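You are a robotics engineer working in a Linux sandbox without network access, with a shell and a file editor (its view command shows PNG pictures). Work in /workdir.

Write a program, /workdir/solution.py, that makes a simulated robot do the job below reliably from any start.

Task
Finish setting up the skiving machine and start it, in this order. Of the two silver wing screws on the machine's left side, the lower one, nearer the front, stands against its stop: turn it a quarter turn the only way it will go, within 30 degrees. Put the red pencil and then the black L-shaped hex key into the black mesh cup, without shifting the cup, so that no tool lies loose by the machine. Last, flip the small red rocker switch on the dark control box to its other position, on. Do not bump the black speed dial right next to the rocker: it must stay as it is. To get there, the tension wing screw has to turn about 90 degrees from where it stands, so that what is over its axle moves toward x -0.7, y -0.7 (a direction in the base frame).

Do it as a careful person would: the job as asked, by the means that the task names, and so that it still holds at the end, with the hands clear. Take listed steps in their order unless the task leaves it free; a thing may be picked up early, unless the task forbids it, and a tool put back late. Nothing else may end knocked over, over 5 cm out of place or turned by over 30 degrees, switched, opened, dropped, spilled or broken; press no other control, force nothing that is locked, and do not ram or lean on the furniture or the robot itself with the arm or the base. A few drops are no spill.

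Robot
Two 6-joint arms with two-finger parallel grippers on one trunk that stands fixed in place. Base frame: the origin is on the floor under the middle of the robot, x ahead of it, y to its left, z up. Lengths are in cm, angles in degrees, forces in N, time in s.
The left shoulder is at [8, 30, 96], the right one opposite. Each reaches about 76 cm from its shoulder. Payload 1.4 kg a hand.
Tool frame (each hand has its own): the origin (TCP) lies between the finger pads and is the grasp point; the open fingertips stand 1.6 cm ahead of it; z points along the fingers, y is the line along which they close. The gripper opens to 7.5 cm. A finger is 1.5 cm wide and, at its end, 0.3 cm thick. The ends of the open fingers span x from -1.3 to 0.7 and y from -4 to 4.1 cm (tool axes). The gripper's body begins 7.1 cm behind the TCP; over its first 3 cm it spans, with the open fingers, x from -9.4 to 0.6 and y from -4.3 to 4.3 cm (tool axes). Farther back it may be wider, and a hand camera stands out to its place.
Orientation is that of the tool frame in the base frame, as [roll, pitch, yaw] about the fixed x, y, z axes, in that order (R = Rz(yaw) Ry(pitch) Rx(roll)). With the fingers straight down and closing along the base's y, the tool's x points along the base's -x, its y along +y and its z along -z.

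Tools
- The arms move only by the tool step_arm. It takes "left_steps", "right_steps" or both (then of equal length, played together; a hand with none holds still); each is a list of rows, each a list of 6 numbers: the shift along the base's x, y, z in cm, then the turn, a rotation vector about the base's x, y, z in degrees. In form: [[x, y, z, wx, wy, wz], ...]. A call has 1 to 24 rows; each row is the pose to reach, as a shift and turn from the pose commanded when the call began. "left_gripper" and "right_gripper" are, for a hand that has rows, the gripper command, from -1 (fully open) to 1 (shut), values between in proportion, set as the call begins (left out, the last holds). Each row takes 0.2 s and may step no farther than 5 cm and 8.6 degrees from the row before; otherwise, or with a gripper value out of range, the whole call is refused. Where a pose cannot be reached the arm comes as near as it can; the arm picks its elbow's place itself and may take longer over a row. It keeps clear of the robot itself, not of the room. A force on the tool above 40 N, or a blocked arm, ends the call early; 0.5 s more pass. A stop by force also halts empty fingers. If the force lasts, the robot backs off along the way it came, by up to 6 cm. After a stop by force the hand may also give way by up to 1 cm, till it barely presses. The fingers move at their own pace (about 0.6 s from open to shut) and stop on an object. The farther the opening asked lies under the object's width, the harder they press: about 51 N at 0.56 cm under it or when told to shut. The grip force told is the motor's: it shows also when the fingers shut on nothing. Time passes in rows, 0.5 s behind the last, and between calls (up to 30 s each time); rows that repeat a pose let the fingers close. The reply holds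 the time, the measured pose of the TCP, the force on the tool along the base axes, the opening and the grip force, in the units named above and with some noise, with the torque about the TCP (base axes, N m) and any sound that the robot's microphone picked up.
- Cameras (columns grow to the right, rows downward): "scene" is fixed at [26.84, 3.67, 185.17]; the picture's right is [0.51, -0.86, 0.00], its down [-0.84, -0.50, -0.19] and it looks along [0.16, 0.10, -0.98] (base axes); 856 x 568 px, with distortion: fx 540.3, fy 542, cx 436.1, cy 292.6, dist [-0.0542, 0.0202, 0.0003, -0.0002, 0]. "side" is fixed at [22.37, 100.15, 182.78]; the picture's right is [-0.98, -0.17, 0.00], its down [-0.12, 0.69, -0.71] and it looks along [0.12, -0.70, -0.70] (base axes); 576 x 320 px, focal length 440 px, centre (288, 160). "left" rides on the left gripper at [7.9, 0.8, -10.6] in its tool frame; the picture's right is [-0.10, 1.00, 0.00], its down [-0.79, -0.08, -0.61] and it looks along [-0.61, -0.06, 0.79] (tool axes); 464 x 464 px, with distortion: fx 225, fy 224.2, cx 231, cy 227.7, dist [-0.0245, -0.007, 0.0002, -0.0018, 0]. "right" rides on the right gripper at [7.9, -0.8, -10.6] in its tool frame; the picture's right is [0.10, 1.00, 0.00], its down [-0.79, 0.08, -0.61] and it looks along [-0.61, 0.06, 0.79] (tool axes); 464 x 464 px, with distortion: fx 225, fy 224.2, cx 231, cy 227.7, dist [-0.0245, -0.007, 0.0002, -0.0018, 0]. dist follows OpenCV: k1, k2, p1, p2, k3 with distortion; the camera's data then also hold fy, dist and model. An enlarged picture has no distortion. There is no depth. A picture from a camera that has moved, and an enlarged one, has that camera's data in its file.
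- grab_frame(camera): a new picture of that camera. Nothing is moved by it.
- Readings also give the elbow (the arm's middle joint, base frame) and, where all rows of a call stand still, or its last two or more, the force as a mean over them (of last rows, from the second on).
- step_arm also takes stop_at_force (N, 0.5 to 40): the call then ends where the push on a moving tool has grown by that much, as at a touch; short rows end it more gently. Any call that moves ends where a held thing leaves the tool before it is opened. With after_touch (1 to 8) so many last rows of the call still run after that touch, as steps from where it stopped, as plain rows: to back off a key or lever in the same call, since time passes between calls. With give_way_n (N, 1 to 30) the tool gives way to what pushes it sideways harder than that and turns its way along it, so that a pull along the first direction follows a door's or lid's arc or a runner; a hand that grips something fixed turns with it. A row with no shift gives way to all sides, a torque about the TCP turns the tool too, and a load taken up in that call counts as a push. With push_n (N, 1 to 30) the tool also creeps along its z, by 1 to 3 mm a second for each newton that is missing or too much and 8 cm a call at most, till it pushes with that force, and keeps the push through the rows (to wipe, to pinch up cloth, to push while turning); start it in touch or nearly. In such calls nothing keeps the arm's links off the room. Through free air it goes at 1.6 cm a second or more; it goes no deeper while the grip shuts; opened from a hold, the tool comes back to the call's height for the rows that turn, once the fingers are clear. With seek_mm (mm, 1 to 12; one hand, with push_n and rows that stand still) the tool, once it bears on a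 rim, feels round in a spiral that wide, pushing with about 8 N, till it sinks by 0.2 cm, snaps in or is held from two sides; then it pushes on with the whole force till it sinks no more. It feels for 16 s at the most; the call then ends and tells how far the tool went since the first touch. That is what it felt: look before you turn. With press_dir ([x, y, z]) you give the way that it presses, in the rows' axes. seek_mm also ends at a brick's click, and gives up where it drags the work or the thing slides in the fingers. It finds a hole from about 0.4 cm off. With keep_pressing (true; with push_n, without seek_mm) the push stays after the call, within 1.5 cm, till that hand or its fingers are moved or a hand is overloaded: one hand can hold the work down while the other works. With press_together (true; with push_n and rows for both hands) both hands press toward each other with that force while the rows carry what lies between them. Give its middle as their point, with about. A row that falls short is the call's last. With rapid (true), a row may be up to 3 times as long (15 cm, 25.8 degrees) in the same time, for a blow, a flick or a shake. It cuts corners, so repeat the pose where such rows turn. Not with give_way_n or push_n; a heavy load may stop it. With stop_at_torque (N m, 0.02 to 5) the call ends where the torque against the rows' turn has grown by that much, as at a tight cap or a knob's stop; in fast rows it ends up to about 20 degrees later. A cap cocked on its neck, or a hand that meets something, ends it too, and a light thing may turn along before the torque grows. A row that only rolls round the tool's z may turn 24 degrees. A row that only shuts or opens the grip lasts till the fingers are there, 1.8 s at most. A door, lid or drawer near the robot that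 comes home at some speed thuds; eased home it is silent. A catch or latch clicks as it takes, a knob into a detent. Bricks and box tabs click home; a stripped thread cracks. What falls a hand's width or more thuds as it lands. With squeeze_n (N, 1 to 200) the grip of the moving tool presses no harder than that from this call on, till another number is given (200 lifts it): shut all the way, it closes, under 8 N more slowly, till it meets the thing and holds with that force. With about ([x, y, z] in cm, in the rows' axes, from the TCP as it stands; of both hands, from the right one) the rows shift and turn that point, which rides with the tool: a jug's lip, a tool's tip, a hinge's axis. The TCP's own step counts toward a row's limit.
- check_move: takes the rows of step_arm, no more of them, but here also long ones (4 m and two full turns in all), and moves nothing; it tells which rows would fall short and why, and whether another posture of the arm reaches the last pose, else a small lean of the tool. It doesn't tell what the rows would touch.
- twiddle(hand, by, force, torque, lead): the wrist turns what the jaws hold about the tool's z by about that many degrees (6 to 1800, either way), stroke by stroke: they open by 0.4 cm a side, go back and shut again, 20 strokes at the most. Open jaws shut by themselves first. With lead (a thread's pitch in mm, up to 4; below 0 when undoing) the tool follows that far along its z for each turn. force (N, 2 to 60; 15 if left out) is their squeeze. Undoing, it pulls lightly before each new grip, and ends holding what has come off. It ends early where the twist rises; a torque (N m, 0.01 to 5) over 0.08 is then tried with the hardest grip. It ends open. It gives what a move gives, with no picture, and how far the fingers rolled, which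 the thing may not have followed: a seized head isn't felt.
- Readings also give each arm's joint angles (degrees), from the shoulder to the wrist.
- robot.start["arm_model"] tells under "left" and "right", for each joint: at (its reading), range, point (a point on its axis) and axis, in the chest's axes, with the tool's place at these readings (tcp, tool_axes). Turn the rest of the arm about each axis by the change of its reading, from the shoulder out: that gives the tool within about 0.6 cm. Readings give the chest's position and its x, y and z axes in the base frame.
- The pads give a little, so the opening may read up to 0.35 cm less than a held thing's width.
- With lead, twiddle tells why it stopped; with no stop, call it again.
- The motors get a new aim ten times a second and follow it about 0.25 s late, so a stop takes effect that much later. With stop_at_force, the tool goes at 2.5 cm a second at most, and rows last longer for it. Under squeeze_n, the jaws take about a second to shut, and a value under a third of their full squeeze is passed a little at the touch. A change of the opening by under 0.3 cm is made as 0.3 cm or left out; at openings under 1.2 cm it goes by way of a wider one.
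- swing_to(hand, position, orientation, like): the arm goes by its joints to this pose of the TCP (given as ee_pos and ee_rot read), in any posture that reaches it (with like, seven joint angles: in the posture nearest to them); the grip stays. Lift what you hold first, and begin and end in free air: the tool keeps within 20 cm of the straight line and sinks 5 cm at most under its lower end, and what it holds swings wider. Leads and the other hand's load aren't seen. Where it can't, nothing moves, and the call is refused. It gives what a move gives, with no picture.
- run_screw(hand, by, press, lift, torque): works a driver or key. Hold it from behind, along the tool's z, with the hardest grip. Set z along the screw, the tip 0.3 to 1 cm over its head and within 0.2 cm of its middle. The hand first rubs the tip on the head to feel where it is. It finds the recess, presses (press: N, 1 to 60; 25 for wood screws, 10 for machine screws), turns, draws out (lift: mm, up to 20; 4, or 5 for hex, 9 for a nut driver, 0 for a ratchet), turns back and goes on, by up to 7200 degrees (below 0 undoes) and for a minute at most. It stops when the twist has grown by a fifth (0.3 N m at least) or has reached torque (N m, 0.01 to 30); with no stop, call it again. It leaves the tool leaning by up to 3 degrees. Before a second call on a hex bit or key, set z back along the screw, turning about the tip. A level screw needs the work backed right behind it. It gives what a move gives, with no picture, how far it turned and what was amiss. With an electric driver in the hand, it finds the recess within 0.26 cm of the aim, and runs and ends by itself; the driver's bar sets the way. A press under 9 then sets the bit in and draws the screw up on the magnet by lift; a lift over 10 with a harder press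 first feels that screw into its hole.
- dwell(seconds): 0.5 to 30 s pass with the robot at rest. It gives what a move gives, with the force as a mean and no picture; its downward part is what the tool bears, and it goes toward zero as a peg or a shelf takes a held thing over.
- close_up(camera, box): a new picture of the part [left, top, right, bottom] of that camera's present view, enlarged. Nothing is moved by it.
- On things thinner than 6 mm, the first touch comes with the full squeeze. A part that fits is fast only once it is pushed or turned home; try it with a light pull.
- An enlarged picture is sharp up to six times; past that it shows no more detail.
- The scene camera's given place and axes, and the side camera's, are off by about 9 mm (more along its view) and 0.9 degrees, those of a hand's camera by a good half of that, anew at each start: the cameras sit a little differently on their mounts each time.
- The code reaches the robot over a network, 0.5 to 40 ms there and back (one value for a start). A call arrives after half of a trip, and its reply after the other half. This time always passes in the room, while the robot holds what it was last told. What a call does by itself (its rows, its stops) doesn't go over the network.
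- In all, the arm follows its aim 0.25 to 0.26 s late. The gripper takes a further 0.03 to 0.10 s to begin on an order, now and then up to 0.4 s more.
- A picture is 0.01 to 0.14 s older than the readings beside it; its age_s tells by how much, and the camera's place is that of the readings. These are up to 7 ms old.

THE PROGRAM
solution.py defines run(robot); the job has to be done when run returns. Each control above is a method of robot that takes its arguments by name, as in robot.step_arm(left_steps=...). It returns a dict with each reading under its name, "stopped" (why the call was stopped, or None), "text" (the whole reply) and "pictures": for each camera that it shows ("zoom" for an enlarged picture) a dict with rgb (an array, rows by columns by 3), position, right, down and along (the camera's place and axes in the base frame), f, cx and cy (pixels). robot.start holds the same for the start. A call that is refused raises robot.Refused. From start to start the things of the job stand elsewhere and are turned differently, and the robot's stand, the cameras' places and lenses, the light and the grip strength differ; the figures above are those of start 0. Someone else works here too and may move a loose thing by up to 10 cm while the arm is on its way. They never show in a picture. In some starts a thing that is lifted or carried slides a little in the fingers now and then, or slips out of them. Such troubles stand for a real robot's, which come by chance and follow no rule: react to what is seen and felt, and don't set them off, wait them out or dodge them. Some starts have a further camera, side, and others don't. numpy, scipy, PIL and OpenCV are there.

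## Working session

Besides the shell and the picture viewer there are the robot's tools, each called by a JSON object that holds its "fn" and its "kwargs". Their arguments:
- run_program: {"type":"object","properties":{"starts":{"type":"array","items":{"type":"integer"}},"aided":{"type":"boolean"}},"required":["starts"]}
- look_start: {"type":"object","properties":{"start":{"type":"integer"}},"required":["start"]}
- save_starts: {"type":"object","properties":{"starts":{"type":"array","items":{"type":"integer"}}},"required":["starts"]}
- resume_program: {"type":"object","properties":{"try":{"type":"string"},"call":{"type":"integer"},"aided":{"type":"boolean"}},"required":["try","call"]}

Start 0 reads:
t: 0.0
left_ee_pos: [39.69, 29.97, 89.39]
left_ee_rot: [179.5, 0.0, 179.4]
left_force: [-0.6, -0.2, 0.3]
left_wrist_torque: [-0.01, -0.02, -0.05]
left_grip_width: 7.5
left_grip_force: 0.1
left_joint angles: [0.3, 26.2, 0.0, 92.0, 61.9, 90.5, -0.2]
left_elbow: [19.71, 29.89, 119.7]
right_ee_pos: [40.06, -30.06, 88.96]
right_ee_rot: [179.6, 0.6, 180.0]
right_force: [0.1, -0.5, 0.1]
right_wrist_torque: [0.02, 0.0, 0.04]
right_grip_width: 7.5
right_grip_force: 0.1
right_joint angles: [-0.3, 26.7, 0.0, 92.1, 60.6, 89.6, -0.2]
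right_elbow: [19.9, -30.09, 119.61]
chest position: [-0.0, -0.0, 96.02]
chest axes: [[1.0, 0.0, 0.0], [0.0, 1.0, 0.0], [0.0, 0.0, 1.0]]
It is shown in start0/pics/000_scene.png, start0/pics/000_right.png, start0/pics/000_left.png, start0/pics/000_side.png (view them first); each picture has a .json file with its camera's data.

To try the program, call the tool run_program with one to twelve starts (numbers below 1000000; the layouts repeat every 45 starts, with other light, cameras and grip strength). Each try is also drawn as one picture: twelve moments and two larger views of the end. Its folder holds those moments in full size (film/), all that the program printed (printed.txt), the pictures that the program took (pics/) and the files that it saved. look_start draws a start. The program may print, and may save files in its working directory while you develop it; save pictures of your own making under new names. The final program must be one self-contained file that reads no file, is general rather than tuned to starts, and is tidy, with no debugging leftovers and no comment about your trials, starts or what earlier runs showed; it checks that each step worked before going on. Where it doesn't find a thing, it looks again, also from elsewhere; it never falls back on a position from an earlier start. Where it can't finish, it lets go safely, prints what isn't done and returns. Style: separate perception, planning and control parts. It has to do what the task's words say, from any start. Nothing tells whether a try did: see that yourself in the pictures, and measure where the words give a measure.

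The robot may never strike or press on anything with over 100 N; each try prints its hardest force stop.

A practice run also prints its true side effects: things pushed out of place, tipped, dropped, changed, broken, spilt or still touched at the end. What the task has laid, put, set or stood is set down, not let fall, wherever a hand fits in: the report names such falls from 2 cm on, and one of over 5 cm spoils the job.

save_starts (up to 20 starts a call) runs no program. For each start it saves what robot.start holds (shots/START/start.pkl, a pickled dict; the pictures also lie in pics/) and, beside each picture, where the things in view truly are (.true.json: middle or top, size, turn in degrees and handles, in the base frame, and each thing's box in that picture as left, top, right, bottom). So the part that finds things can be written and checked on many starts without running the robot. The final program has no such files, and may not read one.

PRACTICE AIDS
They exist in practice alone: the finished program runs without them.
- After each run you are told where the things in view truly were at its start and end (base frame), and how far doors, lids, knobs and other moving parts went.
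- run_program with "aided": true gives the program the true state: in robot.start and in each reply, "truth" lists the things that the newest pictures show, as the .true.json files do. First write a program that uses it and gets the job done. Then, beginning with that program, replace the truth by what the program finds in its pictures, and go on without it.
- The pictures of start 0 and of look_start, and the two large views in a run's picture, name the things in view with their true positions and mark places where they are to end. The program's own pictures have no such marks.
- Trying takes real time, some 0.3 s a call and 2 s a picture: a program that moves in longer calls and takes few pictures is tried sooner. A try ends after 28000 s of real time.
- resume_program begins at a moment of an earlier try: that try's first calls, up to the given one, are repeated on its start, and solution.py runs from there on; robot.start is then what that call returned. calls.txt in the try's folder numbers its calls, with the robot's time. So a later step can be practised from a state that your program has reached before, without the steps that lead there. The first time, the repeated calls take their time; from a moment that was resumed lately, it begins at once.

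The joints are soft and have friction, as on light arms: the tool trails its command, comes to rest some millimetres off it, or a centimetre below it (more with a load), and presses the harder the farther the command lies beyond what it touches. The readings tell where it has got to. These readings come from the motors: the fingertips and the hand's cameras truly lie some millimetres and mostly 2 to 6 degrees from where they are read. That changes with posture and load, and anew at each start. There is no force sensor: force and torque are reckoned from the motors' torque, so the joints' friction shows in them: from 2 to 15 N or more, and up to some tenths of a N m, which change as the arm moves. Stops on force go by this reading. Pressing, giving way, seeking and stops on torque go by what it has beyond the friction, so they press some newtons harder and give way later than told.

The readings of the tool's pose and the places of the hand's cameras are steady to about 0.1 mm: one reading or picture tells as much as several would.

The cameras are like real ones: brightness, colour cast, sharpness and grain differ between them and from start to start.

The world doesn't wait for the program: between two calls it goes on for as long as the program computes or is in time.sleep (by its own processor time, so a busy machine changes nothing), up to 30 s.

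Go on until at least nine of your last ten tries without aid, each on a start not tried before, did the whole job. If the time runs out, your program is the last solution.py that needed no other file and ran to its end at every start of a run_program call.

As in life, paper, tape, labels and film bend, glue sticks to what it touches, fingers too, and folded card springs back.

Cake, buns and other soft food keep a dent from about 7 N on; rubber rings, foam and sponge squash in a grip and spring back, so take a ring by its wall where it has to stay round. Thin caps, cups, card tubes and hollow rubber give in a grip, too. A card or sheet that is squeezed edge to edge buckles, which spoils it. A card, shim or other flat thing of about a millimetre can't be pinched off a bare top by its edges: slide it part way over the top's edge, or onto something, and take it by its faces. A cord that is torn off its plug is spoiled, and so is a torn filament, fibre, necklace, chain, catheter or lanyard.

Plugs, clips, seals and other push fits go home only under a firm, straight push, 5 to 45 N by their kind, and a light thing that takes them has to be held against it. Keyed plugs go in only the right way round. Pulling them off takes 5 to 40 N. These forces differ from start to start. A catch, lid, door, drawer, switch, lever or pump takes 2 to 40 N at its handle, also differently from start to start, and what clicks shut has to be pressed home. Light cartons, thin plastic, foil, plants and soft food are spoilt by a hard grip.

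```bash
cd /workdir; ls -laR . | head -50; cat start0/pics/*.json; nproc; free -g; python3 -c "import cv2, numpy, scipy; print(cv2.__version__, numpy.__version__, scipy.__version__)"; python3 --version; pip list 2>/dev/null
```

```text
.:
total 16
drwxr-xr-x  4 agent agent 4096 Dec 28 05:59 .
drwxr-xr-x 22 root  root  4096 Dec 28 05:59 ..
drwxr-xr-x  2 agent agent 4096 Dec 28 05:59 pics
drwxr-xr-x  3 agent agent 4096 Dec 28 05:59 start0

./pics:
total 8
drwxr-xr-x 2 agent agent 4096 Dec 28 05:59 .
drwxr-xr-x 4 agent agent 4096 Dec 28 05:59 ..

./start0:
total 12
drwxr-xr-x 3 agent agent 4096 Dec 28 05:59 .
drwxr-xr-x 4 agent agent 4096 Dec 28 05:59 ..
drwxr-xr-x 2 agent agent 4096 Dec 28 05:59 pics

./start0/pics:
total 1572
drwxr-xr-x 2 agent agent   4096 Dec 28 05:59 .
drwxr-xr-x 3 agent agent   4096 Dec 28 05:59 ..
-rw-r--r-- 1 agent agent    273 Jan  1  1970 000_left.json
-rw-r--r-- 1 agent agent 326147 Jan  1  1970 000_left.png
-rw-r--r-- 1 agent agent    275 Jan  1  1970 000_right.json
-rw-r--r-- 1 agent agent 310733 Jan  1  1970 000_right.png
-rw-r--r-- 1 agent agent    271 Jan  1  1970 000_scene.json
-rw-r--r-- 1 agent agent 643284 Jan  1  1970 000_scene.png
-rw-r--r-- 1 agent agent    198 Jan  1  1970 000_side.json
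-rw-r--r-- 1 agent agent 295404 Jan  1  1970 000_side.png
{"position": [31.79, 30.78, 100.08], "right": [0.1075, 0.9941, 0.0098], "down": [0.7851, -0.0909, 0.6126], "along": [0.61, -0.0582, -0.7902], "f": 225.0, "cx": 231.0, "cy": 227.7, "fy": 224.2, "dist": [-0.0245, -0.007, 0.0002, -0.0018, 0], "model": "radial", "age_s": 0.09}{"position": [32.16, -30.92, 99.57], "right": [-0.0966, 0.9953, 0.0067], "down": [0.7797, 0.0715, 0.6221], "along": [0.6188, 0.0653, -0.7829], "f": 225.0, "cx": 231.0, "cy": 227.7, "fy": 224.2, "dist": [-0.0245, -0.007, 0.0002, -0.0018, 0], "model": "radial", "age_s": 0.075}{"position": [26.84, 3.67, 185.17], "right": [0.514, -0.8578, 0.0], "down": [-0.842, -0.5045, -0.191], "along": [0.1639, 0.0982, -0.9816], "f": 540.3, "cx": 436.1, "cy": 292.6, "fy": 542.0, "dist": [-0.0542, 0.0202, 0.0003, -0.0002, 0], "model": "radial", "age_s": 0.072}{"position": [22.37, 100.15, 182.78], "right": [-0.9847, -0.1745, 0.0], "down": [-0.1226, 0.6919, -0.7115], "along": [0.1242, -0.7006, -0.7027], "f": 439.6, "cx": 288.0, "cy": 160.0, "age_s": 0.062}2
               total        used        free      shared  buff/cache   available
Mem:               3           0           3           0           0           3
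Swap:              0           0           0
4.12.0 2.3.5 1.16.1
Python 3.13.15
```

View /workdir/start0/pics/000_scene.png

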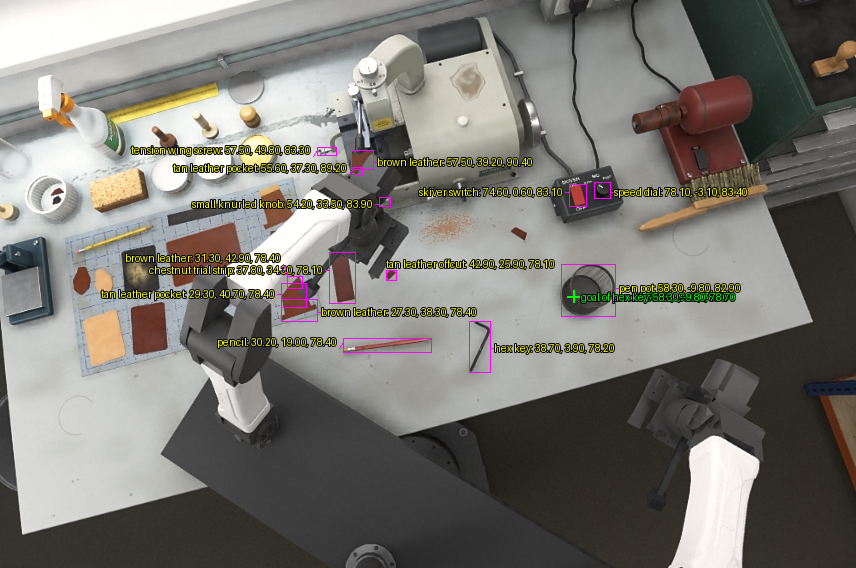

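View /workdir/start0/pics/000_right.png

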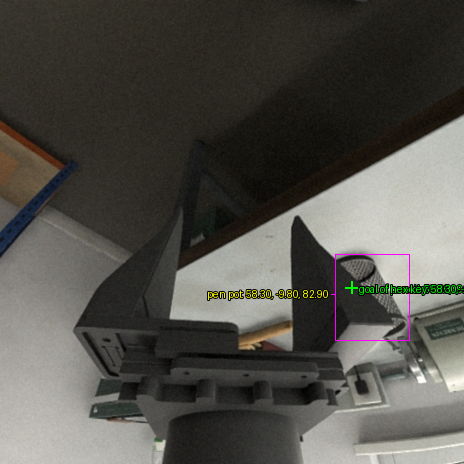

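View /workdir/start0/pics/000_left.png

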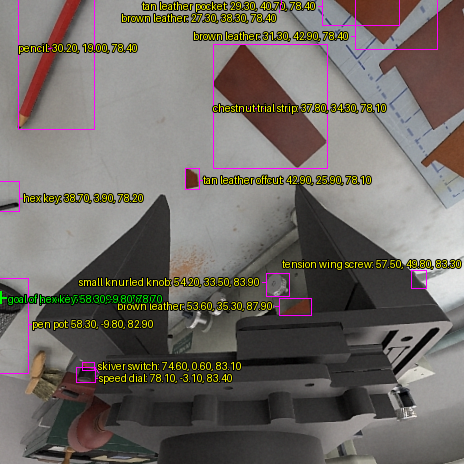

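View /workdir/start0/pics/000_side.png

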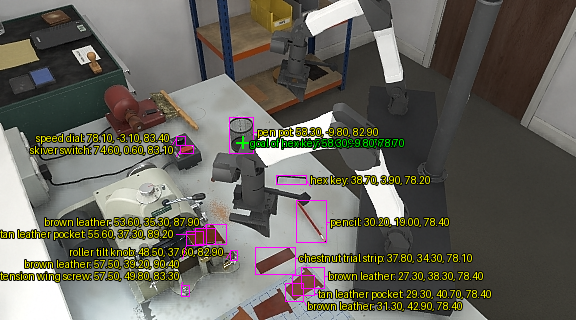

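{"fn": "save_starts", "kwargs": {"starts": [0,1,2,3,4,5,6,7,8,9,10,11,12,13,14,15,16,17,18,19]}}

```text
shots/0: start.pkl, pics/000_scene.true.json, pics/000_right.true.json, pics/000_left.true.json, pics/000_side.true.json
shots/1: start.pkl, pics/000_scene.true.json, pics/000_right.true.json, pics/000_left.true.json, pics/000_side.true.json
shots/2: start.pkl, pics/000_scene.true.json, pics/000_right.true.json, pics/000_left.true.json, pics/000_side.true.json
shots/3: start.pkl, pics/000_scene.true.json, pics/000_right.true.json, pics/000_left.true.json, pics/000_side.true.json
shots/4: start.pkl, pics/000_scene.true.json, pics/000_right.true.json, pics/000_left.true.json, pics/000_side.true.json
shots/5: start.pkl, pics/000_scene.true.json, pics/000_right.true.json, pics/000_left.true.json, pics/000_side.true.json
shots/6: start.pkl, pics/000_scene.true.json, pics/000_right.true.json, pics/000_left.true.json, pics/000_side.true.json
shots/7: start.pkl, pics/000_scene.true.json, pics/000_right.true.json, pics/000_left.true.json, pics/000_side.true.json
shots/8: start.pkl, pics/000_scene.true.json, pics/000_right.true.json, pics/000_left.true.json, pics/000_side.true.json
shots/9: start.pkl, pics/000_scene.true.json, pics/000_right.true.json, pics/000_left.true.json, pics/000_side.true.json
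shots/10: start.pkl, pics/000_scene.true.json, pics/000_right.true.json, pics/000_left.true.json, pics/000_side.true.json
shots/11: start.pkl, pics/000_scene.true.json, pics/000_right.true.json, pics/000_left.true.json, pics/000_side.true.json
start 12: the simulator could not run this start; take another
shots/13: start.pkl, pics/000_scene.true.json, pics/000_right.true.json, pics/000_left.true.json, pics/000_side.true.json
shots/14: start.pkl, pics/000_scene.true.json, pics/000_right.true.json, pics/000_left.true.json, pics/000_side.true.json
shots/15: start.pkl, pics/000_scene.true.json, pics/000_right.true.json, pics/000_left.true.json, pics/000_side.true.json
shots/16: start.pkl, pics/000_scene.true.json, pics/000_right.true.json, pics/000_left.true.json, pics/000_side.true.json
shots/17: start.pkl, pics/000_scene.true.json, pics/000_right.true.json, pics/000_left.true.json, pics/000_side.true.json
shots/18: start.pkl, pics/000_scene.true.json, pics/000_right.true.json, pics/000_left.true.json, pics/000_side.true.json
shots/19: start.pkl, pics/000_scene.true.json, pics/000_right.true.json, pics/000_left.true.json, pics/000_side.true.json
```

{"fn": "save_starts", "kwargs": {"starts": [20,21,22,23,24,25,26,27,28,29,30,31,32,33,34,35,36,37,38,39]}}

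```text
shots/20: start.pkl, pics/000_scene.true.json, pics/000_right.true.json, pics/000_left.true.json, pics/000_side.true.json
shots/21: start.pkl, pics/000_scene.true.json, pics/000_right.true.json, pics/000_left.true.json, pics/000_side.true.json
shots/22: start.pkl, pics/000_scene.true.json, pics/000_right.true.json, pics/000_left.true.json, pics/000_side.true.json
shots/23: start.pkl, pics/000_scene.true.json, pics/000_right.true.json, pics/000_left.true.json, pics/000_side.true.json
shots/24: start.pkl, pics/000_scene.true.json, pics/000_right.true.json, pics/000_left.true.json, pics/000_side.true.json
shots/25: start.pkl, pics/000_scene.true.json, pics/000_right.true.json, pics/000_left.true.json, pics/000_side.true.json
shots/26: start.pkl, pics/000_scene.true.json, pics/000_right.true.json, pics/000_left.true.json, pics/000_side.true.json
shots/27: start.pkl, pics/000_scene.true.json, pics/000_right.true.json, pics/000_left.true.json, pics/000_side.true.json
shots/28: start.pkl, pics/000_scene.true.json, pics/000_right.true.json, pics/000_left.true.json, pics/000_side.true.json
shots/29: start.pkl, pics/000_scene.true.json, pics/000_right.true.json, pics/000_left.true.json, pics/000_side.true.json
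shots/30: start.pkl, pics/000_scene.true.json, pics/000_right.true.json, pics/000_left.true.json, pics/000_side.true.json
shots/31: start.pkl, pics/000_scene.true.json, pics/000_right.true.json, pics/000_left.true.json, pics/000_side.true.json
shots/32: start.pkl, pics/000_scene.true.json, pics/000_right.true.json, pics/000_left.true.json, pics/000_side.true.json
shots/33: start.pkl, pics/000_scene.true.json, pics/000_right.true.json, pics/000_left.true.json, pics/000_side.true.json
shots/34: start.pkl, pics/000_scene.true.json, pics/000_right.true.json, pics/000_left.true.json, pics/000_side.true.json
shots/35: start.pkl, pics/000_scene.true.json, pics/000_right.true.json, pics/000_left.true.json, pics/000_side.true.json
shots/36: start.pkl, pics/000_scene.true.json, pics/000_right.true.json, pics/000_left.true.json, pics/000_side.true.json
shots/37: start.pkl, pics/000_scene.true.json, pics/000_right.true.json, pics/000_left.true.json, pics/000_side.true.json
shots/38: start.pkl, pics/000_scene.true.json, pics/000_right.true.json, pics/000_left.true.json, pics/000_side.true.json
shots/39: start.pkl, pics/000_scene.true.json, pics/000_right.true.json, pics/000_left.true.json, pics/000_side.true.json
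```

```bash
cd /workdir; ls shots/0 shots/0/pics; cat shots/0/pics/000_scene.true.json; echo; python3 -c "
import pickle
s=pickle.load(open('shots/0/start.pkl','rb'))
for k,v in s.items():
    if k=='pictures':
        for c,p in v.items(): print(c,{a:(b.shape if hasattr(b,'shape') else b) for a,b in p.items()})
    else: print(k,repr(v))
"
```

```text
shots/0:
pics
start.pkl

shots/0/pics:
000_left.json
000_left.png
000_left.true.json
000_right.json
000_right.png
000_right.true.json
000_scene.json
000_scene.png
000_scene.true.json
000_side.json
000_side.png
000_side.true.json
{"time_s": 0.0, "things": [{"name": "tension wing screw", "centre": [57.5, 49.8, 83.3], "handles": [[56.7, 50.6, 83.3]], "moves": "turns", "axis": [0.71, -0.71, 0.0], "pivot": [57.2, 50.1, 83.3], "now": -180.0, "shut_open": [-180.0, 180.0], "box": [317, 147, 336, 155]}, {"name": "pencil", "centre": [30.2, 19.0, 78.4], "size": [17.2, 0.8, 0.8], "yaw": -52.0, "tilt": 0, "foot_top_z": [78.0, 78.8], "box": [343, 338, 431, 352]}, {"name": "pen pot", "centre": [58.3, -9.8, 82.9], "size": [8.0, 8.0, 9.8], "yaw": 157.0, "tilt": 0, "foot_top_z": [78.0, 87.8], "box": [561, 264, 615, 316]}, {"name": "hex key", "centre": [38.7, 3.9, 78.2], "size": [9.5, 3.6, 0.5], "yaw": 4.0, "tilt": 0, "foot_top_z": [78.0, 78.5], "handles": [[37.8, 2.3, 78.2]], "box": [469, 321, 490, 372]}, {"name": "skiver switch", "centre": [74.6, 0.6, 83.1], "handles": [[75.4, 1.5, 83.7]], "moves": "turns", "axis": [0.71, -0.71, 0.0], "pivot": [74.6, 0.6, 82.9], "now": 9.0, "shut_open": [9.0, -9.0], "box": [569, 184, 586, 206]}, {"name": "speed dial", "centre": [78.1, -3.1, 83.4], "handles": [[78.1, -3.1, 83.5]], "moves": "turns", "axis": [0.0, 0.0, -1.0], "pivot": [78.1, -3.1, 83.5], "now": -45.0, "shut_open": [-45.0, 45.0], "box": [594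, 182, 610, 198]}, {"name": "chestnut trial strip", "centre": [37.8, 34.3, 78.1], "size": [3.6, 11.0, 0.1], "yaw": -49.0, "tilt": 0, "foot_top_z": [78.0, 78.1], "box": [329, 252, 355, 303]}, {"name": "tan leather offcut", "centre": [42.9, 25.9, 78.1], "size": [2.3, 1.3, 0.2], "yaw": -15.0, "tilt": 0, "foot_top_z": [78.0, 78.2], "box": [386, 270, 396, 280]}, {"name": "roller tilt knob", "centre": [48.5, 37.6, 82.9], "handles": [[48.5, 37.6, 82.8]], "moves": "turns", "axis": [-0.54, -0.54, -0.64], "pivot": [48.7, 37.8, 83.1], "now": 0.0, "shut_open": [-180.0, 180.0]}, {"name": "brown leather", "centre": [53.6, 35.3, 87.9], "moves": "turns", "axis": [0.71, -0.71, 0.0], "pivot": [54.5, 36.2, 88.5], "now": 0.6, "shut_open": [0.0, 80.0]}, {"name": "small knurled knob", "centre": [54.2, 33.5, 83.9], "handles": [[54.0, 33.4, 83.9]], "moves": "turns", "axis": [-0.71, -0.71, 0.0], "pivot": [54.2, 33.5, 83.9], "now": 0.0, "shut_open": [-180.0, 180.0], "box": [379, 197, 390, 206]}, {"name": "tan leather pocket", "centre": [55.6, 37.3, 89.2], "size": [5.3, 3.4, 0.1], "yaw": -45.0, "tilt": 24, "foot_top_z": [88.4, 89.9], "box": [353, 167, 362, 174]}, {"name": "tan leather pocket", "centre": [29.3, 40.7, 78.4], "size": [5.3, 3.4, 0.1], "yaw": -41.0, "tilt": 0, "foot_top_z": [78.3, 78.4], "box": [281, 283, 306, 307]}, {"name": "brown leather", "centre": [27.3, 38.3, 78.4], "moves": "turns", "axis": [0.75, -0.66, 0.0], "pivot": [28.2, 39.4, 78.4], "now": -0.0, "shut_open": [0.0, 80.0], "box": [281, 299, 317, 321]}, {"name": "brown leather", "centre": [31.3, 42.9, 78.4], "moves": "turns", "axis": [0.75, -0.66, 0.0], "pivot": [30.5, 41.9, 78.4], "now": -0.0, "shut_open": [0.0, 80.0], "box": [287, 276, 302, 288]}, {"name": "brown leather", "centre": [57.5, 39.2, 90.4], "moves": "turns", "axis":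 [0.71, -0.71, 0.0], "pivot": [56.7, 38.4, 89.9], "now": -0.5, "shut_open": [0.0, 80.0], "box": [351, 150, 373, 169]}]}
stopped None
text 't: 0.0\nleft_ee_pos: [39.69, 29.97, 89.39]\nleft_ee_rot: [179.5, 0.0, 179.4]\nleft_force: [-0.6, -0.2, 0.3]\nleft_wrist_torque: [-0.01, -0.02, -0.05]\nleft_grip_width: 7.5\nleft_grip_force: 0.1\nleft_joint angles: [0.3, 26.2, 0.0, 92.0, 61.9, 90.5, -0.2]\nleft_elbow: [19.71, 29.89, 119.7]\nright_ee_pos: [40.06, -30.06, 88.96]\nright_ee_rot: [179.6, 0.6, 180.0]\nright_force: [0.1, -0.5, 0.1]\nright_wrist_torque: [0.02, 0.0, 0.04]\nright_grip_width: 7.5\nright_grip_force: 0.1\nright_joint angles: [-0.3, 26.7, 0.0, 92.1, 60.6, 89.6, -0.2]\nright_elbow: [19.9, -30.09, 119.61]\nchest position: [-0.0, -0.0, 96.02]\nchest axes: [[1.0, 0.0, 0.0], [0.0, 1.0, 0.0], [0.0, 0.0, 1.0]]'
t 0.0
left_ee_pos [39.69, 29.97, 89.39]
left_ee_rot [179.5, 0.0, 179.4]
left_force [-0.6, -0.2, 0.3]
left_wrist_torque [-0.01, -0.02, -0.05]
left_grip_width 7.5
left_grip_force 0.1
left_joint angles [0.3, 26.2, 0.0, 92.0, 61.9, 90.5, -0.2]
left_elbow [19.71, 29.89, 119.7]
right_ee_pos [40.06, -30.06, 88.96]
right_ee_rot [179.6, 0.6, 180.0]
right_force [0.1, -0.5, 0.1]
right_wrist_torque [0.02, 0.0, 0.04]
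right_grip_width 7.5
right_grip_force 0.1
right_joint angles [-0.3, 26.7, 0.0, 92.1, 60.6, 89.6, -0.2]
right_elbow [19.9, -30.09, 119.61]
chest position [-0.0, -0.0, 96.02]
chest axes [[1.0, 0.0, 0.0], [0.0, 1.0, 0.0], [0.0, 0.0, 1.0]]
scene {'position': (3,), 'right': (3,), 'down': (3,), 'along': (3,), 'f': 540.3, 'cx': 436.1, 'cy': 292.6, 'fy': 542.0, 'dist': (5,), 'model': 'radial', 'age_s': 0.072, 'rgb': (568, 856, 3)}
right {'position': (3,), 'right': (3,), 'down': (3,), 'along': (3,), 'f': 225.0, 'cx': 231.0, 'cy': 227.7, 'fy': 224.2, 'dist': (5,), 'model': 'radial', 'age_s': 0.075, 'rgb': (464, 464, 3)}
left {'position': (3,), 'right': (3,), 'down': (3,), 'along': (3,), 'f': 225.0, 'cx': 231.0, 'cy': 227.7, 'fy': 224.2, 'dist': (5,), 'model': 'radial', 'age_s': 0.09, 'rgb': (464, 464, 3)}
side {'position': (3,), 'right': (3,), 'down': (3,), 'along': (3,), 'f': 439.6, 'cx': 288.0, 'cy': 160.0, 'age_s': 0.062, 'rgb': (320, 576, 3)}
arm_model {'left': {'at': [0.33, 26.2, 0.0, 91.95, 61.85, 90.46, -0.23], 'range': [[-148.0, 173.0], [-88.0, 118.0], [0.0, 0.0], [2.0, 175.0], [-88.0, 88.0], [2.0, 178.0], [-118.0, 118.0]], 'point': [[6.0, 30.0, -4.09], [8.0, 29.99, 0.0], [8.0, 29.99, 0.0], [19.66, 29.92, 23.69], [44.09, 29.78, 17.42], [48.04, 29.76, 10.02], [44.09, 29.81, 6.49]], 'axis': [[0.0, 0.0, -1.0], [0.0057, 1.0, 0.0], [0.0, 0.0, 0.0], [0.0057, 1.0, 0.0], [0.0057, 1.0, 0.0], [1.0, -0.0057, -0.0002], [0.0001, -0.008, 1.0]], 'slides': [False, False, False, False, False, False, False], 'tcp': [39.68, 29.96, -6.61], 'tool_axes': [[-1.0, 0.0096, 0.0002], [0.0096, 0.9999, 0.008], [-0.0001, 0.008, -1.0]]}, 'right': {'at': [-0.26, 26.73, 0.0, 92.12, 60.56, 89.61, -0.23], 'range': [[-148.0, 173.0], [-88.0, 118.0], [0.0, 0.0], [2.0, 175.0], [-88.0, 88.0], [2.0, 178.0], [-118.0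, 118.0]], 'point': [[6.0, -30.0, -4.09], [8.0, -30.01, 0.0], [8.0, -30.01, 0.0], [19.88, -30.06, 23.58], [44.23, -30.17, 17.01], [48.25, -30.19, 9.65], [44.34, -30.15, 6.08]], 'axis': [[0.0, 0.0, 1.0], [0.0046, 1.0, 0.0], [0.0, 0.0, 0.0], [0.0046, 1.0, 0.0], [0.0046, 1.0, 0.0], [-0.9999, 0.0046, -0.0102], [0.0102, 0.0067, -0.9999]], 'slides': [False, False, False, False, False, False, False], 'tcp': [40.07, -30.06, -7.06], 'tool_axes': [[-1.0, 0.0006, -0.0102], [0.0006, 1.0, 0.0067], [0.0102, 0.0067, -0.9999]]}}
```

```bash
cd /workdir; mkdir -p dev v; cat > dev/summ.py <<'E'
import json,glob,pickle,numpy as np
for s in range(45):
    try: st=pickle.load(open(f'shots/{s}/start.pkl','rb'))
    except: continue
    th={}
    for c in ['scene','left','right','side']:
        try:
            for t in json.load(open(f'shots/{s}/pics/000_{c}.true.json'))['things']: th.setdefault(t['name'],t)
        except: pass
    def g(n,*k):
        if n not in th: return 'NONE'
        return ' '.join(str(th[n].get(x)) for x in k)
    print(s,'W',g('tension wing screw','pivot','axis','now'),'| P',g('pencil','centre','yaw'),'| H',g('hex key','centre','yaw'),'| C',g('pen pot','centre'),'| S',g('skiver switch','pivot','now'),'D',g('speed dial','pivot','now'))
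E
python3 dev/summ.py; python3 -c "
import pickle
for s in range(40):
    try: st=pickle.load(open(f'shots/{s}/start.pkl','rb'))
    except: continue
    p=st['pictures']
    print(s,list(p),p['scene']['position'],p['scene']['f'],p['scene']['rgb'].shape,p['left']['f'],p['left']['rgb'].shape,st['left_ee_pos'],st['chest position'],p['side']['position'] if 'side' in p else '')
"
```

```text
0 W [57.2, 50.1, 83.3] [0.71, -0.71, 0.0] -180.0 | P [30.2, 19.0, 78.4] -52.0 | H [38.7, 3.9, 78.2] 4.0 | C [58.3, -9.8, 82.9] | S [74.6, 0.6, 82.9] 9.0 D [78.1, -3.1, 83.5] -45.0
1 W [75.9, 15.0, 83.3] [0.0, -1.0, 0.0] -180.0 | P [26.2, 15.5, 78.4] -24.0 | H [20.3, 0.9, 78.2] -101.0 | C [33.7, -24.2, 82.9] | S [53.2, -32.3, 82.9] 9.0 D [53.0, -37.4, 83.5] -45.0
2 W [57.2, 50.1, 83.3] [0.71, -0.71, 0.0] -180.0 | P [33.2, 12.4, 78.4] 62.0 | H [40.7, -4.4, 78.2] -157.0 | C [57.6, -7.0, 82.9] | S [74.6, 0.6, 82.9] 9.0 D [78.1, -3.1, 83.5] -45.0
3 W [75.9, 15.0, 83.3] [0.0, -1.0, 0.0] -180.0 | P [36.5, 12.6, 78.4] 80.0 | H [25.2, -13.9, 78.2] 94.0 | C [46.4, -26.7, 82.9] | S [53.2, -32.3, 82.9] 9.0 D [53.0, -37.4, 83.5] -45.0
4 W [75.9, 15.0, 83.3] [0.0, -1.0, 0.0] -180.0 | P [28.5, 15.3, 78.4] -128.0 | H [21.9, -0.6, 78.2] 14.0 | C [32.0, -12.1, 82.9] | S [53.2, -32.3, 82.9] 9.0 D [53.0, -37.4, 83.5] -45.0
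5 W [57.2, 57.2, 83.3] [0.71, -0.71, 0.0] -180.0 | P [22.3, 21.8, 78.4] -151.0 | H [32.0, 5.3, 78.2] -141.0 | C [48.5, -0.4, 82.9] | S [74.6, 7.7, 82.9] 9.0 D [78.1, 4.0, 83.5] -45.0
6 W [75.9, 15.0, 83.3] [0.0, -1.0, 0.0] -180.0 | P [34.1, 13.8, 78.4] 8.0 | H [26.3, -7.3, 78.2] 3.0 | C [41.9, -7.5, 82.9] | S [53.2, -32.3, 82.9] 9.0 D [53.0, -37.4, 83.5] -45.0
7 W [75.9, 15.0, 83.3] [0.0, -1.0, 0.0] -180.0 | P [31.5, 16.7, 78.4] -84.0 | H [22.3, 0.2, 78.2] 20.0 | C [33.5, -10.0, 82.9] | S [53.2, -32.3, 82.9] 9.0 D [53.0, -37.4, 83.5] -45.0
8 W [75.9, 10.0, 83.3] [0.0, -1.0, 0.0] -180.0 | P [44.4, -12.9, 78.4] -19.0 | H [22.4, -19.7, 78.2] -44.0 | C [44.4, -35.7, 82.9] | S [53.2, -37.3, 82.9] 9.0 D [53.0, -42.4, 83.5] -45.0
9 W [75.9, 15.0, 83.3] [0.0, -1.0, 0.0] -180.0 | P [31.7, 13.0, 78.4] -48.0 | H [21.6, -3.8, 78.2] -90.0 | C [34.2, -27.9, 82.9] | S [53.2, -32.3, 82.9] 9.0 D [53.0, -37.4, 83.5] -45.0
10 W [75.9, 15.0, 83.3] [0.0, -1.0, 0.0] -180.0 | P [31.1, 8.9, 78.4] -93.0 | H [21.7, -0.3, 78.2] 39.0 | C [33.6, -22.8, 82.9] | S [53.2, -32.3, 82.9] 9.0 D [53.0, -37.4, 83.5] -45.0
11 W [43.1, 64.3, 83.3] [0.71, -0.71, 0.0] -180.0 | P [23.8, 26.9, 78.4] 39.0 | H [26.5, 16.3, 78.2] 173.0 | C [46.0, -3.5, 82.9] | S [60.5, 14.8, 82.9] 9.0 D [63.9, 11.0, 83.5] -45.0
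13 W [75.9, 10.0, 83.3] [0.0, -1.0, 0.0] -180.0 | P [33.0, 19.1, 78.4] 129.0 | H [24.3, -1.7, 78.2] -155.0 | C [48.6, -10.9, 82.9] | S [53.2, -37.3, 82.9] 9.0 D [53.0, -42.4, 83.5] -45.0
14 W [50.1, 64.3, 83.3] [0.71, -0.71, 0.0] -180.0 | P [24.5, 24.0, 78.4] 36.0 | H [25.4, 11.1, 78.2] -97.0 | C [52.9, 4.1, 82.9] | S [67.5, 14.8, 82.9] 9.0 D [71.0, 11.0, 83.5] -45.0
15 W [75.9, 10.0, 83.3] [0.0, -1.0, 0.0] -180.0 | P [35.7, -4.6, 78.4] -113.0 | H [20.7, -10.5, 78.2] -76.0 | C [43.6, -18.4, 82.9] | S [53.2, -37.3, 82.9] 9.0 D [53.0, -42.4, 83.5] -45.0
16 W [57.2, 50.1, 83.3] [0.71, -0.71, 0.0] -180.0 | P [26.0, 14.6, 78.4] 70.0 | H [40.9, -6.7, 78.2] -29.0 | C [49.4, -0.9, 82.9] | S [74.6, 0.6, 82.9] 9.0 D [78.1, -3.1, 83.5] -45.0
17 W [46.6, 67.8, 83.3] [0.71, -0.71, 0.0] -180.0 | P [22.8, 32.2, 78.4] 160.0 | H [29.5, 13.1, 78.2] -145.0 | C [48.8, 3.0, 82.9] | S [64.0, 18.3, 82.9] 9.0 D [67.5, 14.6, 83.5] -45.0
18 W [57.2, 50.1, 83.3] [0.71, -0.71, 0.0] -180.0 | P [31.5, 12.5, 78.4] 131.0 | H [27.6, 5.4, 78.2] -102.0 | C [49.0, -12.2, 82.9] | S [74.6, 0.6, 82.9] 9.0 D [78.1, -3.1, 83.5] -45.0
19 W [75.9, 10.0, 83.3] [0.0, -1.0, 0.0] -180.0 | P [29.1, 6.0, 78.4] 93.0 | H [21.4, -10.8, 78.2] 40.0 | C [30.6, -22.3, 82.9] | S [53.2, -37.3, 82.9] 9.0 D [53.0, -42.4, 83.5] -45.0
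20 W [75.9, 15.0, 83.3] [0.0, -1.0, 0.0] -180.0 | P [42.1, 8.0, 78.4] -83.0 | H [23.1, -10.2, 78.2] 83.0 | C [45.3, -17.1, 82.9] | S [53.2, -32.3, 82.9] 9.0 D [53.0, -37.4, 83.5] -45.0
21 W [46.6, 60.7, 83.3] [0.71, -0.71, 0.0] -180.0 | P [29.1, 32.5, 78.4] 104.0 | H [27.5, 14.4, 78.2] 132.0 | C [41.8, 1.9, 82.9] | S [64.0, 11.2, 82.9] 9.0 D [67.5, 7.5, 83.5] -45.0
22 W [43.1, 71.3, 83.3] [0.71, -0.71, 0.0] -180.0 | P [22.9, 39.3, 78.4] -22.0 | H [20.2, 23.4, 78.2] 50.0 | C [50.4, 26.5, 82.9] | S [60.5, 21.8, 82.9] 9.0 D [63.9, 18.1, 83.5] -45.0
23 W [75.9, 10.0, 83.3] [0.0, -1.0, 0.0] -180.0 | P [39.7, -5.8, 78.4] 38.0 | H [19.8, -12.4, 78.2] -91.0 | C [35.1, -19.9, 82.9] | S [53.2, -37.3, 82.9] 9.0 D [53.0, -42.4, 83.5] -45.0
24 W [75.9, 15.0, 83.3] [0.0, -1.0, 0.0] -180.0 | P [45.5, -7.6, 78.4] -97.0 | H [30.1, -11.9, 78.2] -169.0 | C [43.0, -26.8, 82.9] | S [53.2, -32.3, 82.9] 9.0 D [53.0, -37.4, 83.5] -45.0
25 W [57.2, 50.1, 83.3] [0.71, -0.71, 0.0] -180.0 | P [41.6, 10.6, 78.4] 72.0 | H [34.0, -2.1, 78.2] -125.0 | C [48.0, -16.5, 82.9] | S [74.6, 0.6, 82.9] 9.0 D [78.1, -3.1, 83.5] -45.0
26 W [75.9, 15.0, 83.3] [0.0, -1.0, 0.0] -180.0 | P [29.4, 11.9, 78.4] -128.0 | H [24.6, -14.7, 78.2] -166.0 | C [37.5, -8.7, 82.9] | S [53.2, -32.3, 82.9] 9.0 D [53.0, -37.4, 83.5] -45.0
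27 W [75.9, 15.0, 83.3] [0.0, -1.0, 0.0] -180.0 | P [37.1, 3.9, 78.4] 15.0 | H [26.9, -5.7, 78.2] 74.0 | C [42.4, -8.2, 82.9] | S [53.2, -32.3, 82.9] 9.0 D [53.0, -37.4, 83.5] -45.0
28 W [75.9, 15.0, 83.3] [0.0, -1.0, 0.0] -180.0 | P [48.1, 3.8, 78.4] -107.0 | H [32.3, -7.6, 78.2] 92.0 | C [48.1, -24.0, 82.9] | S [53.2, -32.3, 82.9] 9.0 D [53.0, -37.4, 83.5] -45.0
29 W [75.9, 15.0, 83.3] [0.0, -1.0, 0.0] -180.0 | P [45.5, 2.0, 78.4] -140.0 | H [33.2, -2.5, 78.2] 112.0 | C [32.9, -22.1, 82.9] | S [53.2, -32.3, 82.9] 9.0 D [53.0, -37.4, 83.5] -45.0
30 W [50.1, 64.3, 83.3] [0.71, -0.71, 0.0] -180.0 | P [36.7, 26.9, 78.4] 52.0 | H [33.6, 10.1, 78.2] -51.0 | C [52.5, 15.2, 82.9] | S [67.5, 14.8, 82.9] 9.0 D [71.0, 11.0, 83.5] -45.0
31 W [50.1, 64.3, 83.3] [0.71, -0.71, 0.0] -180.0 | P [21.8, 30.0, 78.4] 141.0 | H [20.9, 19.2, 78.2] 112.0 | C [53.8, 11.7, 82.9] | S [67.5, 14.8, 82.9] 9.0 D [71.0, 11.0, 83.5] -45.0
32 W [57.2, 57.2, 83.3] [0.71, -0.71, 0.0] -180.0 | P [25.9, 26.2, 78.4] 117.0 | H [26.6, 10.5, 78.2] -3.0 | C [45.0, 12.6, 82.9] | S [74.6, 7.7, 82.9] 9.0 D [78.1, 4.0, 83.5] -45.0
33 W [46.6, 60.7, 83.3] [0.71, -0.71, 0.0] -180.0 | P [42.1, 27.4, 78.4] 121.0 | H [35.6, 11.9, 78.2] -80.0 | C [59.8, 2.5, 82.9] | S [64.0, 11.2, 82.9] 9.0 D [67.5, 7.5, 83.5] -45.0
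34 W [75.9, 15.0, 83.3] [0.0, -1.0, 0.0] -180.0 | P [35.3, 5.2, 78.4] -25.0 | H [26.4, -5.0, 78.2] -85.0 | C [31.8, -22.0, 82.9] | S [53.2, -32.3, 82.9] 9.0 D [53.0, -37.4, 83.5] -45.0
35 W [75.9, 15.0, 83.3] [0.0, -1.0, 0.0] -180.0 | P [31.7, 21.8, 78.4] -38.0 | H [25.3, -2.5, 78.2] -42.0 | C [34.7, -17.0, 82.9] | S [53.2, -32.3, 82.9] 9.0 D [53.0, -37.4, 83.5] -45.0
36 W [75.9, 15.0, 83.3] [0.0, -1.0, 0.0] -180.0 | P [35.0, 10.8, 78.4] 121.0 | H [24.5, 3.8, 78.2] -75.0 | C [42.3, -17.8, 82.9] | S [53.2, -32.3, 82.9] 9.0 D [53.0, -37.4, 83.5] -45.0
37 W [57.2, 57.2, 83.3] [0.71, -0.71, 0.0] -180.0 | P [32.5, 18.2, 78.4] -149.0 | H [40.7, -4.2, 78.2] -173.0 | C [53.0, 17.0, 82.9] | S [74.6, 7.7, 82.9] 9.0 D [78.1, 4.0, 83.5] -45.0
38 W [75.9, 15.0, 83.3] [0.0, -1.0, 0.0] -180.0 | P [33.8, 13.9, 78.4] -144.0 | H [21.2, 1.5, 78.2] -90.0 | C [36.1, -8.0, 82.9] | S [53.2, -32.3, 82.9] 9.0 D [53.0, -37.4, 83.5] -45.0
39 W [75.9, 10.0, 83.3] [0.0, -1.0, 0.0] -180.0 | P [34.0, 9.5, 78.4] -18.0 | H [19.4, -8.0, 78.2] 69.0 | C [35.3, -20.7, 82.9] | S [53.2, -37.3, 82.9] 9.0 D [53.0, -42.4, 83.5] -45.0
0 ['scene', 'right', 'left', 'side'] [ 26.84   3.67 185.17] 540.3 (568, 856, 3) 225.0 (464, 464, 3) [39.69, 29.97, 89.39] [-0.0, -0.0, 96.02] [ 22.37 100.15 182.78]
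1 ['scene', 'right', 'left', 'side'] [-13.72 152.63 127.57] 727.6 (568, 856, 3) 225.0 (464, 464, 3) [39.79, 29.95, 88.67] [0.0, 0.0, 96.01] [ 99.78  32.01 153.37]
2 ['scene', 'right', 'left', 'side'] [123.49  -7.98 133.12] 652.7 (568, 856, 3) 225.0 (464, 464, 3) [39.74, 30.28, 88.61] [-0.01, 0.01, 95.98] [ 91.3   53.44 161.38]
3 ['scene', 'right', 'left', 'side'] [ 93.78  57.89 130.78] 586.4 (568, 856, 3) 225.0 (464, 464, 3) [39.71, 30.07, 88.54] [0.01, -0.0, 95.99] [ 94.46 -14.23 167.23]
4 ['scene', 'right', 'left', 'side'] [ 17.86  80.4  123.93] 632.0 (568, 856, 3) 225.0 (464, 464, 3) [39.69, 30.15, 88.52] [-0.0, 0.01, 95.99] [ 96.96  -9.14 166.08]
5 ['scene', 'right', 'left', 'side'] [-19.05  89.97 123.99] 668.5 (568, 856, 3) 225.0 (464, 464, 3) [24.64, 60.22, 88.25] [0.01, -0.01, 96.0] [-11.16 146.56 200.32]
6 ['scene', 'right', 'left', 'side'] [  7.66  72.45 129.57] 671.6 (568, 856, 3) 225.0 (464, 464, 3) [39.28, 29.7, 89.03] [-0.0, 0.01, 96.0] [ 93.81  23.26 163.05]
7 ['scene', 'right', 'left', 'side'] [ 17.54  80.04 123.84] 629.8 (568, 856, 3) 225.0 (464, 464, 3) [39.76, 29.93, 88.53] [-0.0, 0.01, 96.0] [102.73  34.91 146.97]
8 ['scene', 'right', 'left', 'side'] [ 93.21  58.83 121.16] 648.0 (568, 856, 3) 225.0 (464, 464, 3) [39.72, 30.03, 88.49] [0.0, -0.0, 95.99] [ 98.62   6.86 161.99]
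9 ['scene', 'right', 'left', 'side'] [ 93.79  63.41 118.94] 641.5 (568, 856, 3) 225.0 (464, 464, 3) [39.61, 30.19, 88.66] [0.0, 0.0, 96.0] [100.58   3.52 162.71]
10 ['scene', 'right', 'left', 'side'] [ 17.56  79.1  127.23] 629.6 (568, 856, 3) 225.0 (464, 464, 3) [39.92, 30.08, 88.55] [-0.0, -0.01, 96.02] [ 89.34  29.93 164.2 ]
11 ['scene', 'right', 'left', 'side'] [109.06 -38.87 119.29] 719.7 (568, 856, 3) 225.0 (464, 464, 3) [19.59, 62.65, 89.05] [0.0, 0.01, 96.0] [ 50.29  90.55 167.49]
13 ['scene', 'right', 'left', 'side'] [ 16.47 113.91 120.18] 727.6 (568, 856, 3) 225.0 (464, 464, 3) [39.52, 29.95, 89.0] [-0.01, 0.0, 95.99] [101.75 -17.15 159.34]
14 ['scene', 'right', 'left', 'side'] [-28.53  85.21 134.54] 656.8 (568, 856, 3) 225.0 (464, 464, 3) [20.94, 61.93, 88.95] [0.0, -0.0, 95.99] [ 13.09 -42.27 168.58]
15 ['scene', 'right', 'left', 'side'] [  7.61  77.37 114.72] 727.6 (568, 856, 3) 225.0 (464, 464, 3) [39.28, 30.06, 88.95] [0.02, 0.01, 95.99] [ 87.81  24.65 165.91]
16 ['scene', 'right', 'left', 'side'] [ 12.54  91.61 113.59] 630.4 (568, 856, 3) 225.0 (464, 464, 3) [39.77, 29.79, 88.56] [0.0, -0.0, 96.02] [ 92.81  29.44 170.54]
17 ['scene', 'right', 'left', 'side'] [114.61 -23.21 138.74] 661.2 (568, 856, 3) 225.0 (464, 464, 3) [18.73, 62.2, 88.46] [-0.02, -0.01, 95.99] [ 31.21  97.52 164.88]
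18 ['scene', 'right', 'left', 'side'] [  5.86  85.98 125.38] 619.2 (568, 856, 3) 225.0 (464, 464, 3) [39.81, 29.98, 88.59] [0.0, 0.01, 96.0] [ 86.69  47.55 167.59]
19 ['scene', 'right', 'left', 'side'] [  1.03 109.59 120.65] 727.6 (568, 856, 3) 225.0 (464, 464, 3) [39.83, 29.99, 88.49] [-0.02, 0.01, 96.02] [ 86.05  33.67 161.69]
20 ['scene', 'right', 'left', 'side'] [ 17.36  79.86 122.27] 645.7 (568, 856, 3) 225.0 (464, 464, 3) [39.66, 29.95, 88.54] [-0.01, -0.01, 96.01] [ 66.27  42.76 170.01]
21 ['scene', 'right', 'left', 'side'] [-21.74  93.05 130.92] 699.0 (568, 856, 3) 225.0 (464, 464, 3) [20.27, 62.13, 89.13] [0.0, 0.01, 96.0] [ 44.76  90.58 167.79]
22 ['scene', 'right', 'left', 'side'] [127.88 -10.65 122.44] 629.8 (568, 856, 3) 225.0 (464, 464, 3) [18.88, 62.74, 89.09] [0.0, 0.0, 95.99] [ 79.43  64.66 179.49]
23 ['scene', 'right', 'left', 'side'] [ 18.69  80.64 116.35] 727.6 (568, 856, 3) 225.0 (464, 464, 3) [39.93, 30.06, 88.64] [-0.01, -0.01, 96.01] [ 95.4  -31.13 161.98]
24 ['scene', 'right', 'left', 'side'] [  4.38 109.05 128.29] 727.6 (568, 856, 3) 225.0 (464, 464, 3) [39.82, 30.01, 88.51] [-0.02, 0.0, 96.0] [ 88.91  48.41 149.49]
25 ['scene', 'right', 'left', 'side'] [ 95.92 -48.6  132.09] 666.0 (568, 856, 3) 225.0 (464, 464, 3) [29.73, 56.42, 88.64] [-0.01, -0.0, 96.02] [ 69.02  72.4  160.94]
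26 ['scene', 'right', 'left', 'side'] [ 18.15 117.34 120.94] 727.6 (568, 856, 3) 225.0 (464, 464, 3) [39.79, 30.0, 88.6] [0.01, -0.0, 96.01] [ 88.42  45.84 153.84]
27 ['scene', 'right', 'left', 'side'] [ 92.03  63.58 119.65] 651.0 (568, 856, 3) 225.0 (464, 464, 3) [39.68, 30.27, 88.5] [0.0, 0.0, 96.0] [ 98.4   -2.34 164.4 ]
28 ['scene', 'right', 'left', 'side'] [ 75.9   72.85 116.52] 705.8 (568, 856, 3) 225.0 (464, 464, 3) [39.7, 29.96, 88.57] [-0.0, -0.0, 96.0] [ 51.23 136.99 175.75]
29 ['scene', 'right', 'left', 'side'] [ 89.35  65.69 115.89] 672.9 (568, 856, 3) 225.0 (464, 464, 3) [39.72, 30.01, 88.58] [-0.01, -0.01, 96.01] [100.48 -14.02 161.28]
30 ['scene', 'right', 'left', 'side'] [121.21 -16.63 132.9 ] 642.1 (568, 856, 3) 225.0 (464, 464, 3) [20.71, 61.88, 88.86] [0.01, -0.02, 96.0] [ 61.08  91.48 167.27]
31 ['scene', 'right', 'left', 'side'] [ 28.69  23.31 198.45] 522.6 (568, 856, 3) 225.0 (464, 464, 3) [18.7, 62.35, 88.61] [-0.02, 0.01, 95.99] [ 76.08  72.14 177.21]
32 ['scene', 'right', 'left', 'side'] [ -7.89 139.41 128.69] 727.6 (568, 856, 3) 225.0 (464, 464, 3) [22.76, 61.2, 88.26] [-0.0, 0.01, 96.0] [ 55.43  91.56 161.85]
33 ['scene', 'right', 'left', 'side'] [-19.56  93.56 128.75] 702.3 (568, 856, 3) 225.0 (464, 464, 3) [22.48, 60.57, 87.84] [-0.01, -0.02, 96.01] [ 19.35 -45.16 167.04]
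34 ['scene', 'right', 'left', 'side'] [ 32.18  81.03 123.57] 727.6 (568, 856, 3) 225.0 (464, 464, 3) [39.83, 29.98, 88.59] [0.01, -0.0, 96.0] [ 80.78  56.93 198.5 ]
35 ['scene', 'right', 'left', 'side'] [ 29.06  82.63 117.63] 616.7 (568, 856, 3) 225.0 (464, 464, 3) [39.91, 30.12, 88.55] [0.01, 0.0, 96.01] [ 97.65  -3.11 165.52]
36 ['scene', 'right', 'left', 'side'] [ 92.39  63.76 120.11] 638.6 (568, 856, 3) 225.0 (464, 464, 3) [39.64, 29.98, 88.49] [0.01, -0.0, 96.02] [ 46.9  117.03 210.67]
37 ['scene', 'right', 'left', 'side'] [126.94   4.21 133.48] 631.9 (568, 856, 3) 225.0 (464, 464, 3) [25.0, 60.02, 88.58] [0.01, -0.0, 96.01] [ 52.26  91.59 160.58]
38 ['scene', 'right', 'left', 'side'] [  7.46 115.28 129.7 ] 727.6 (568, 856, 3) 225.0 (464, 464, 3) [39.82, 30.11, 88.51] [-0.01, 0.02, 95.98] [ 90.98 -18.68 170.13]
39 ['scene', 'right', 'left', 'side'] [ 88.02  58.92 132.29] 618.2 (568, 856, 3) 225.0 (464, 464, 3) [39.57, 29.92, 88.84] [-0.01, 0.0, 95.99] [ 88.06 -38.35 165.03]
```

```bash
cd /workdir; cat > dev/mont.py <<'E'
import sys,cv2,numpy as np
def mont(files,out,cols,scale=1.0,labels=None):
    ims=[cv2.imread(f) if isinstance(f,str) else f for f in files]
    ims=[cv2.resize(i,None,fx=scale,fy=scale,interpolation=cv2.INTER_AREA if scale<1 else cv2.INTER_CUBIC) for i in ims]
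    h=max(i.shape[0] for i in ims);w=max(i.shape[1] for i in ims)
    rows=(len(ims)+cols-1)//cols
    M=np.zeros((rows*h,cols*w,3),np.uint8)
    for k,i in enumerate(ims):
        r,c=divmod(k,cols);M[r*h:r*h+i.shape[0],c*w:c*w+i.shape[1]]=i
        if labels: cv2.putText(M,str(labels[k]),(c*w+4,r*h+16),0,0.55,(0,255,255),2)
    cv2.imwrite(out,M)
if __name__=='__main__':
    mont(sys.argv[4:],sys.argv[1],int(sys.argv[2]),float(sys.argv[3]),[f.split('/')[-1][:-4] for f in sys.argv[4:]])
E
python3 -c "
import sys; sys.path.insert(0,'dev')
from mont import mont
S=[1,2,3,4,5,8]
mont([f'shots/{s}/pics/000_scene.png' for s in S],'v/a.png',2,1.0,S)
S=[11,13,14,22,25,31]
mont([f'shots/{s}/pics/000_scene.png' for s in S],'v/b.png',2,1.0,S)
"
```

```text
(no output)
```

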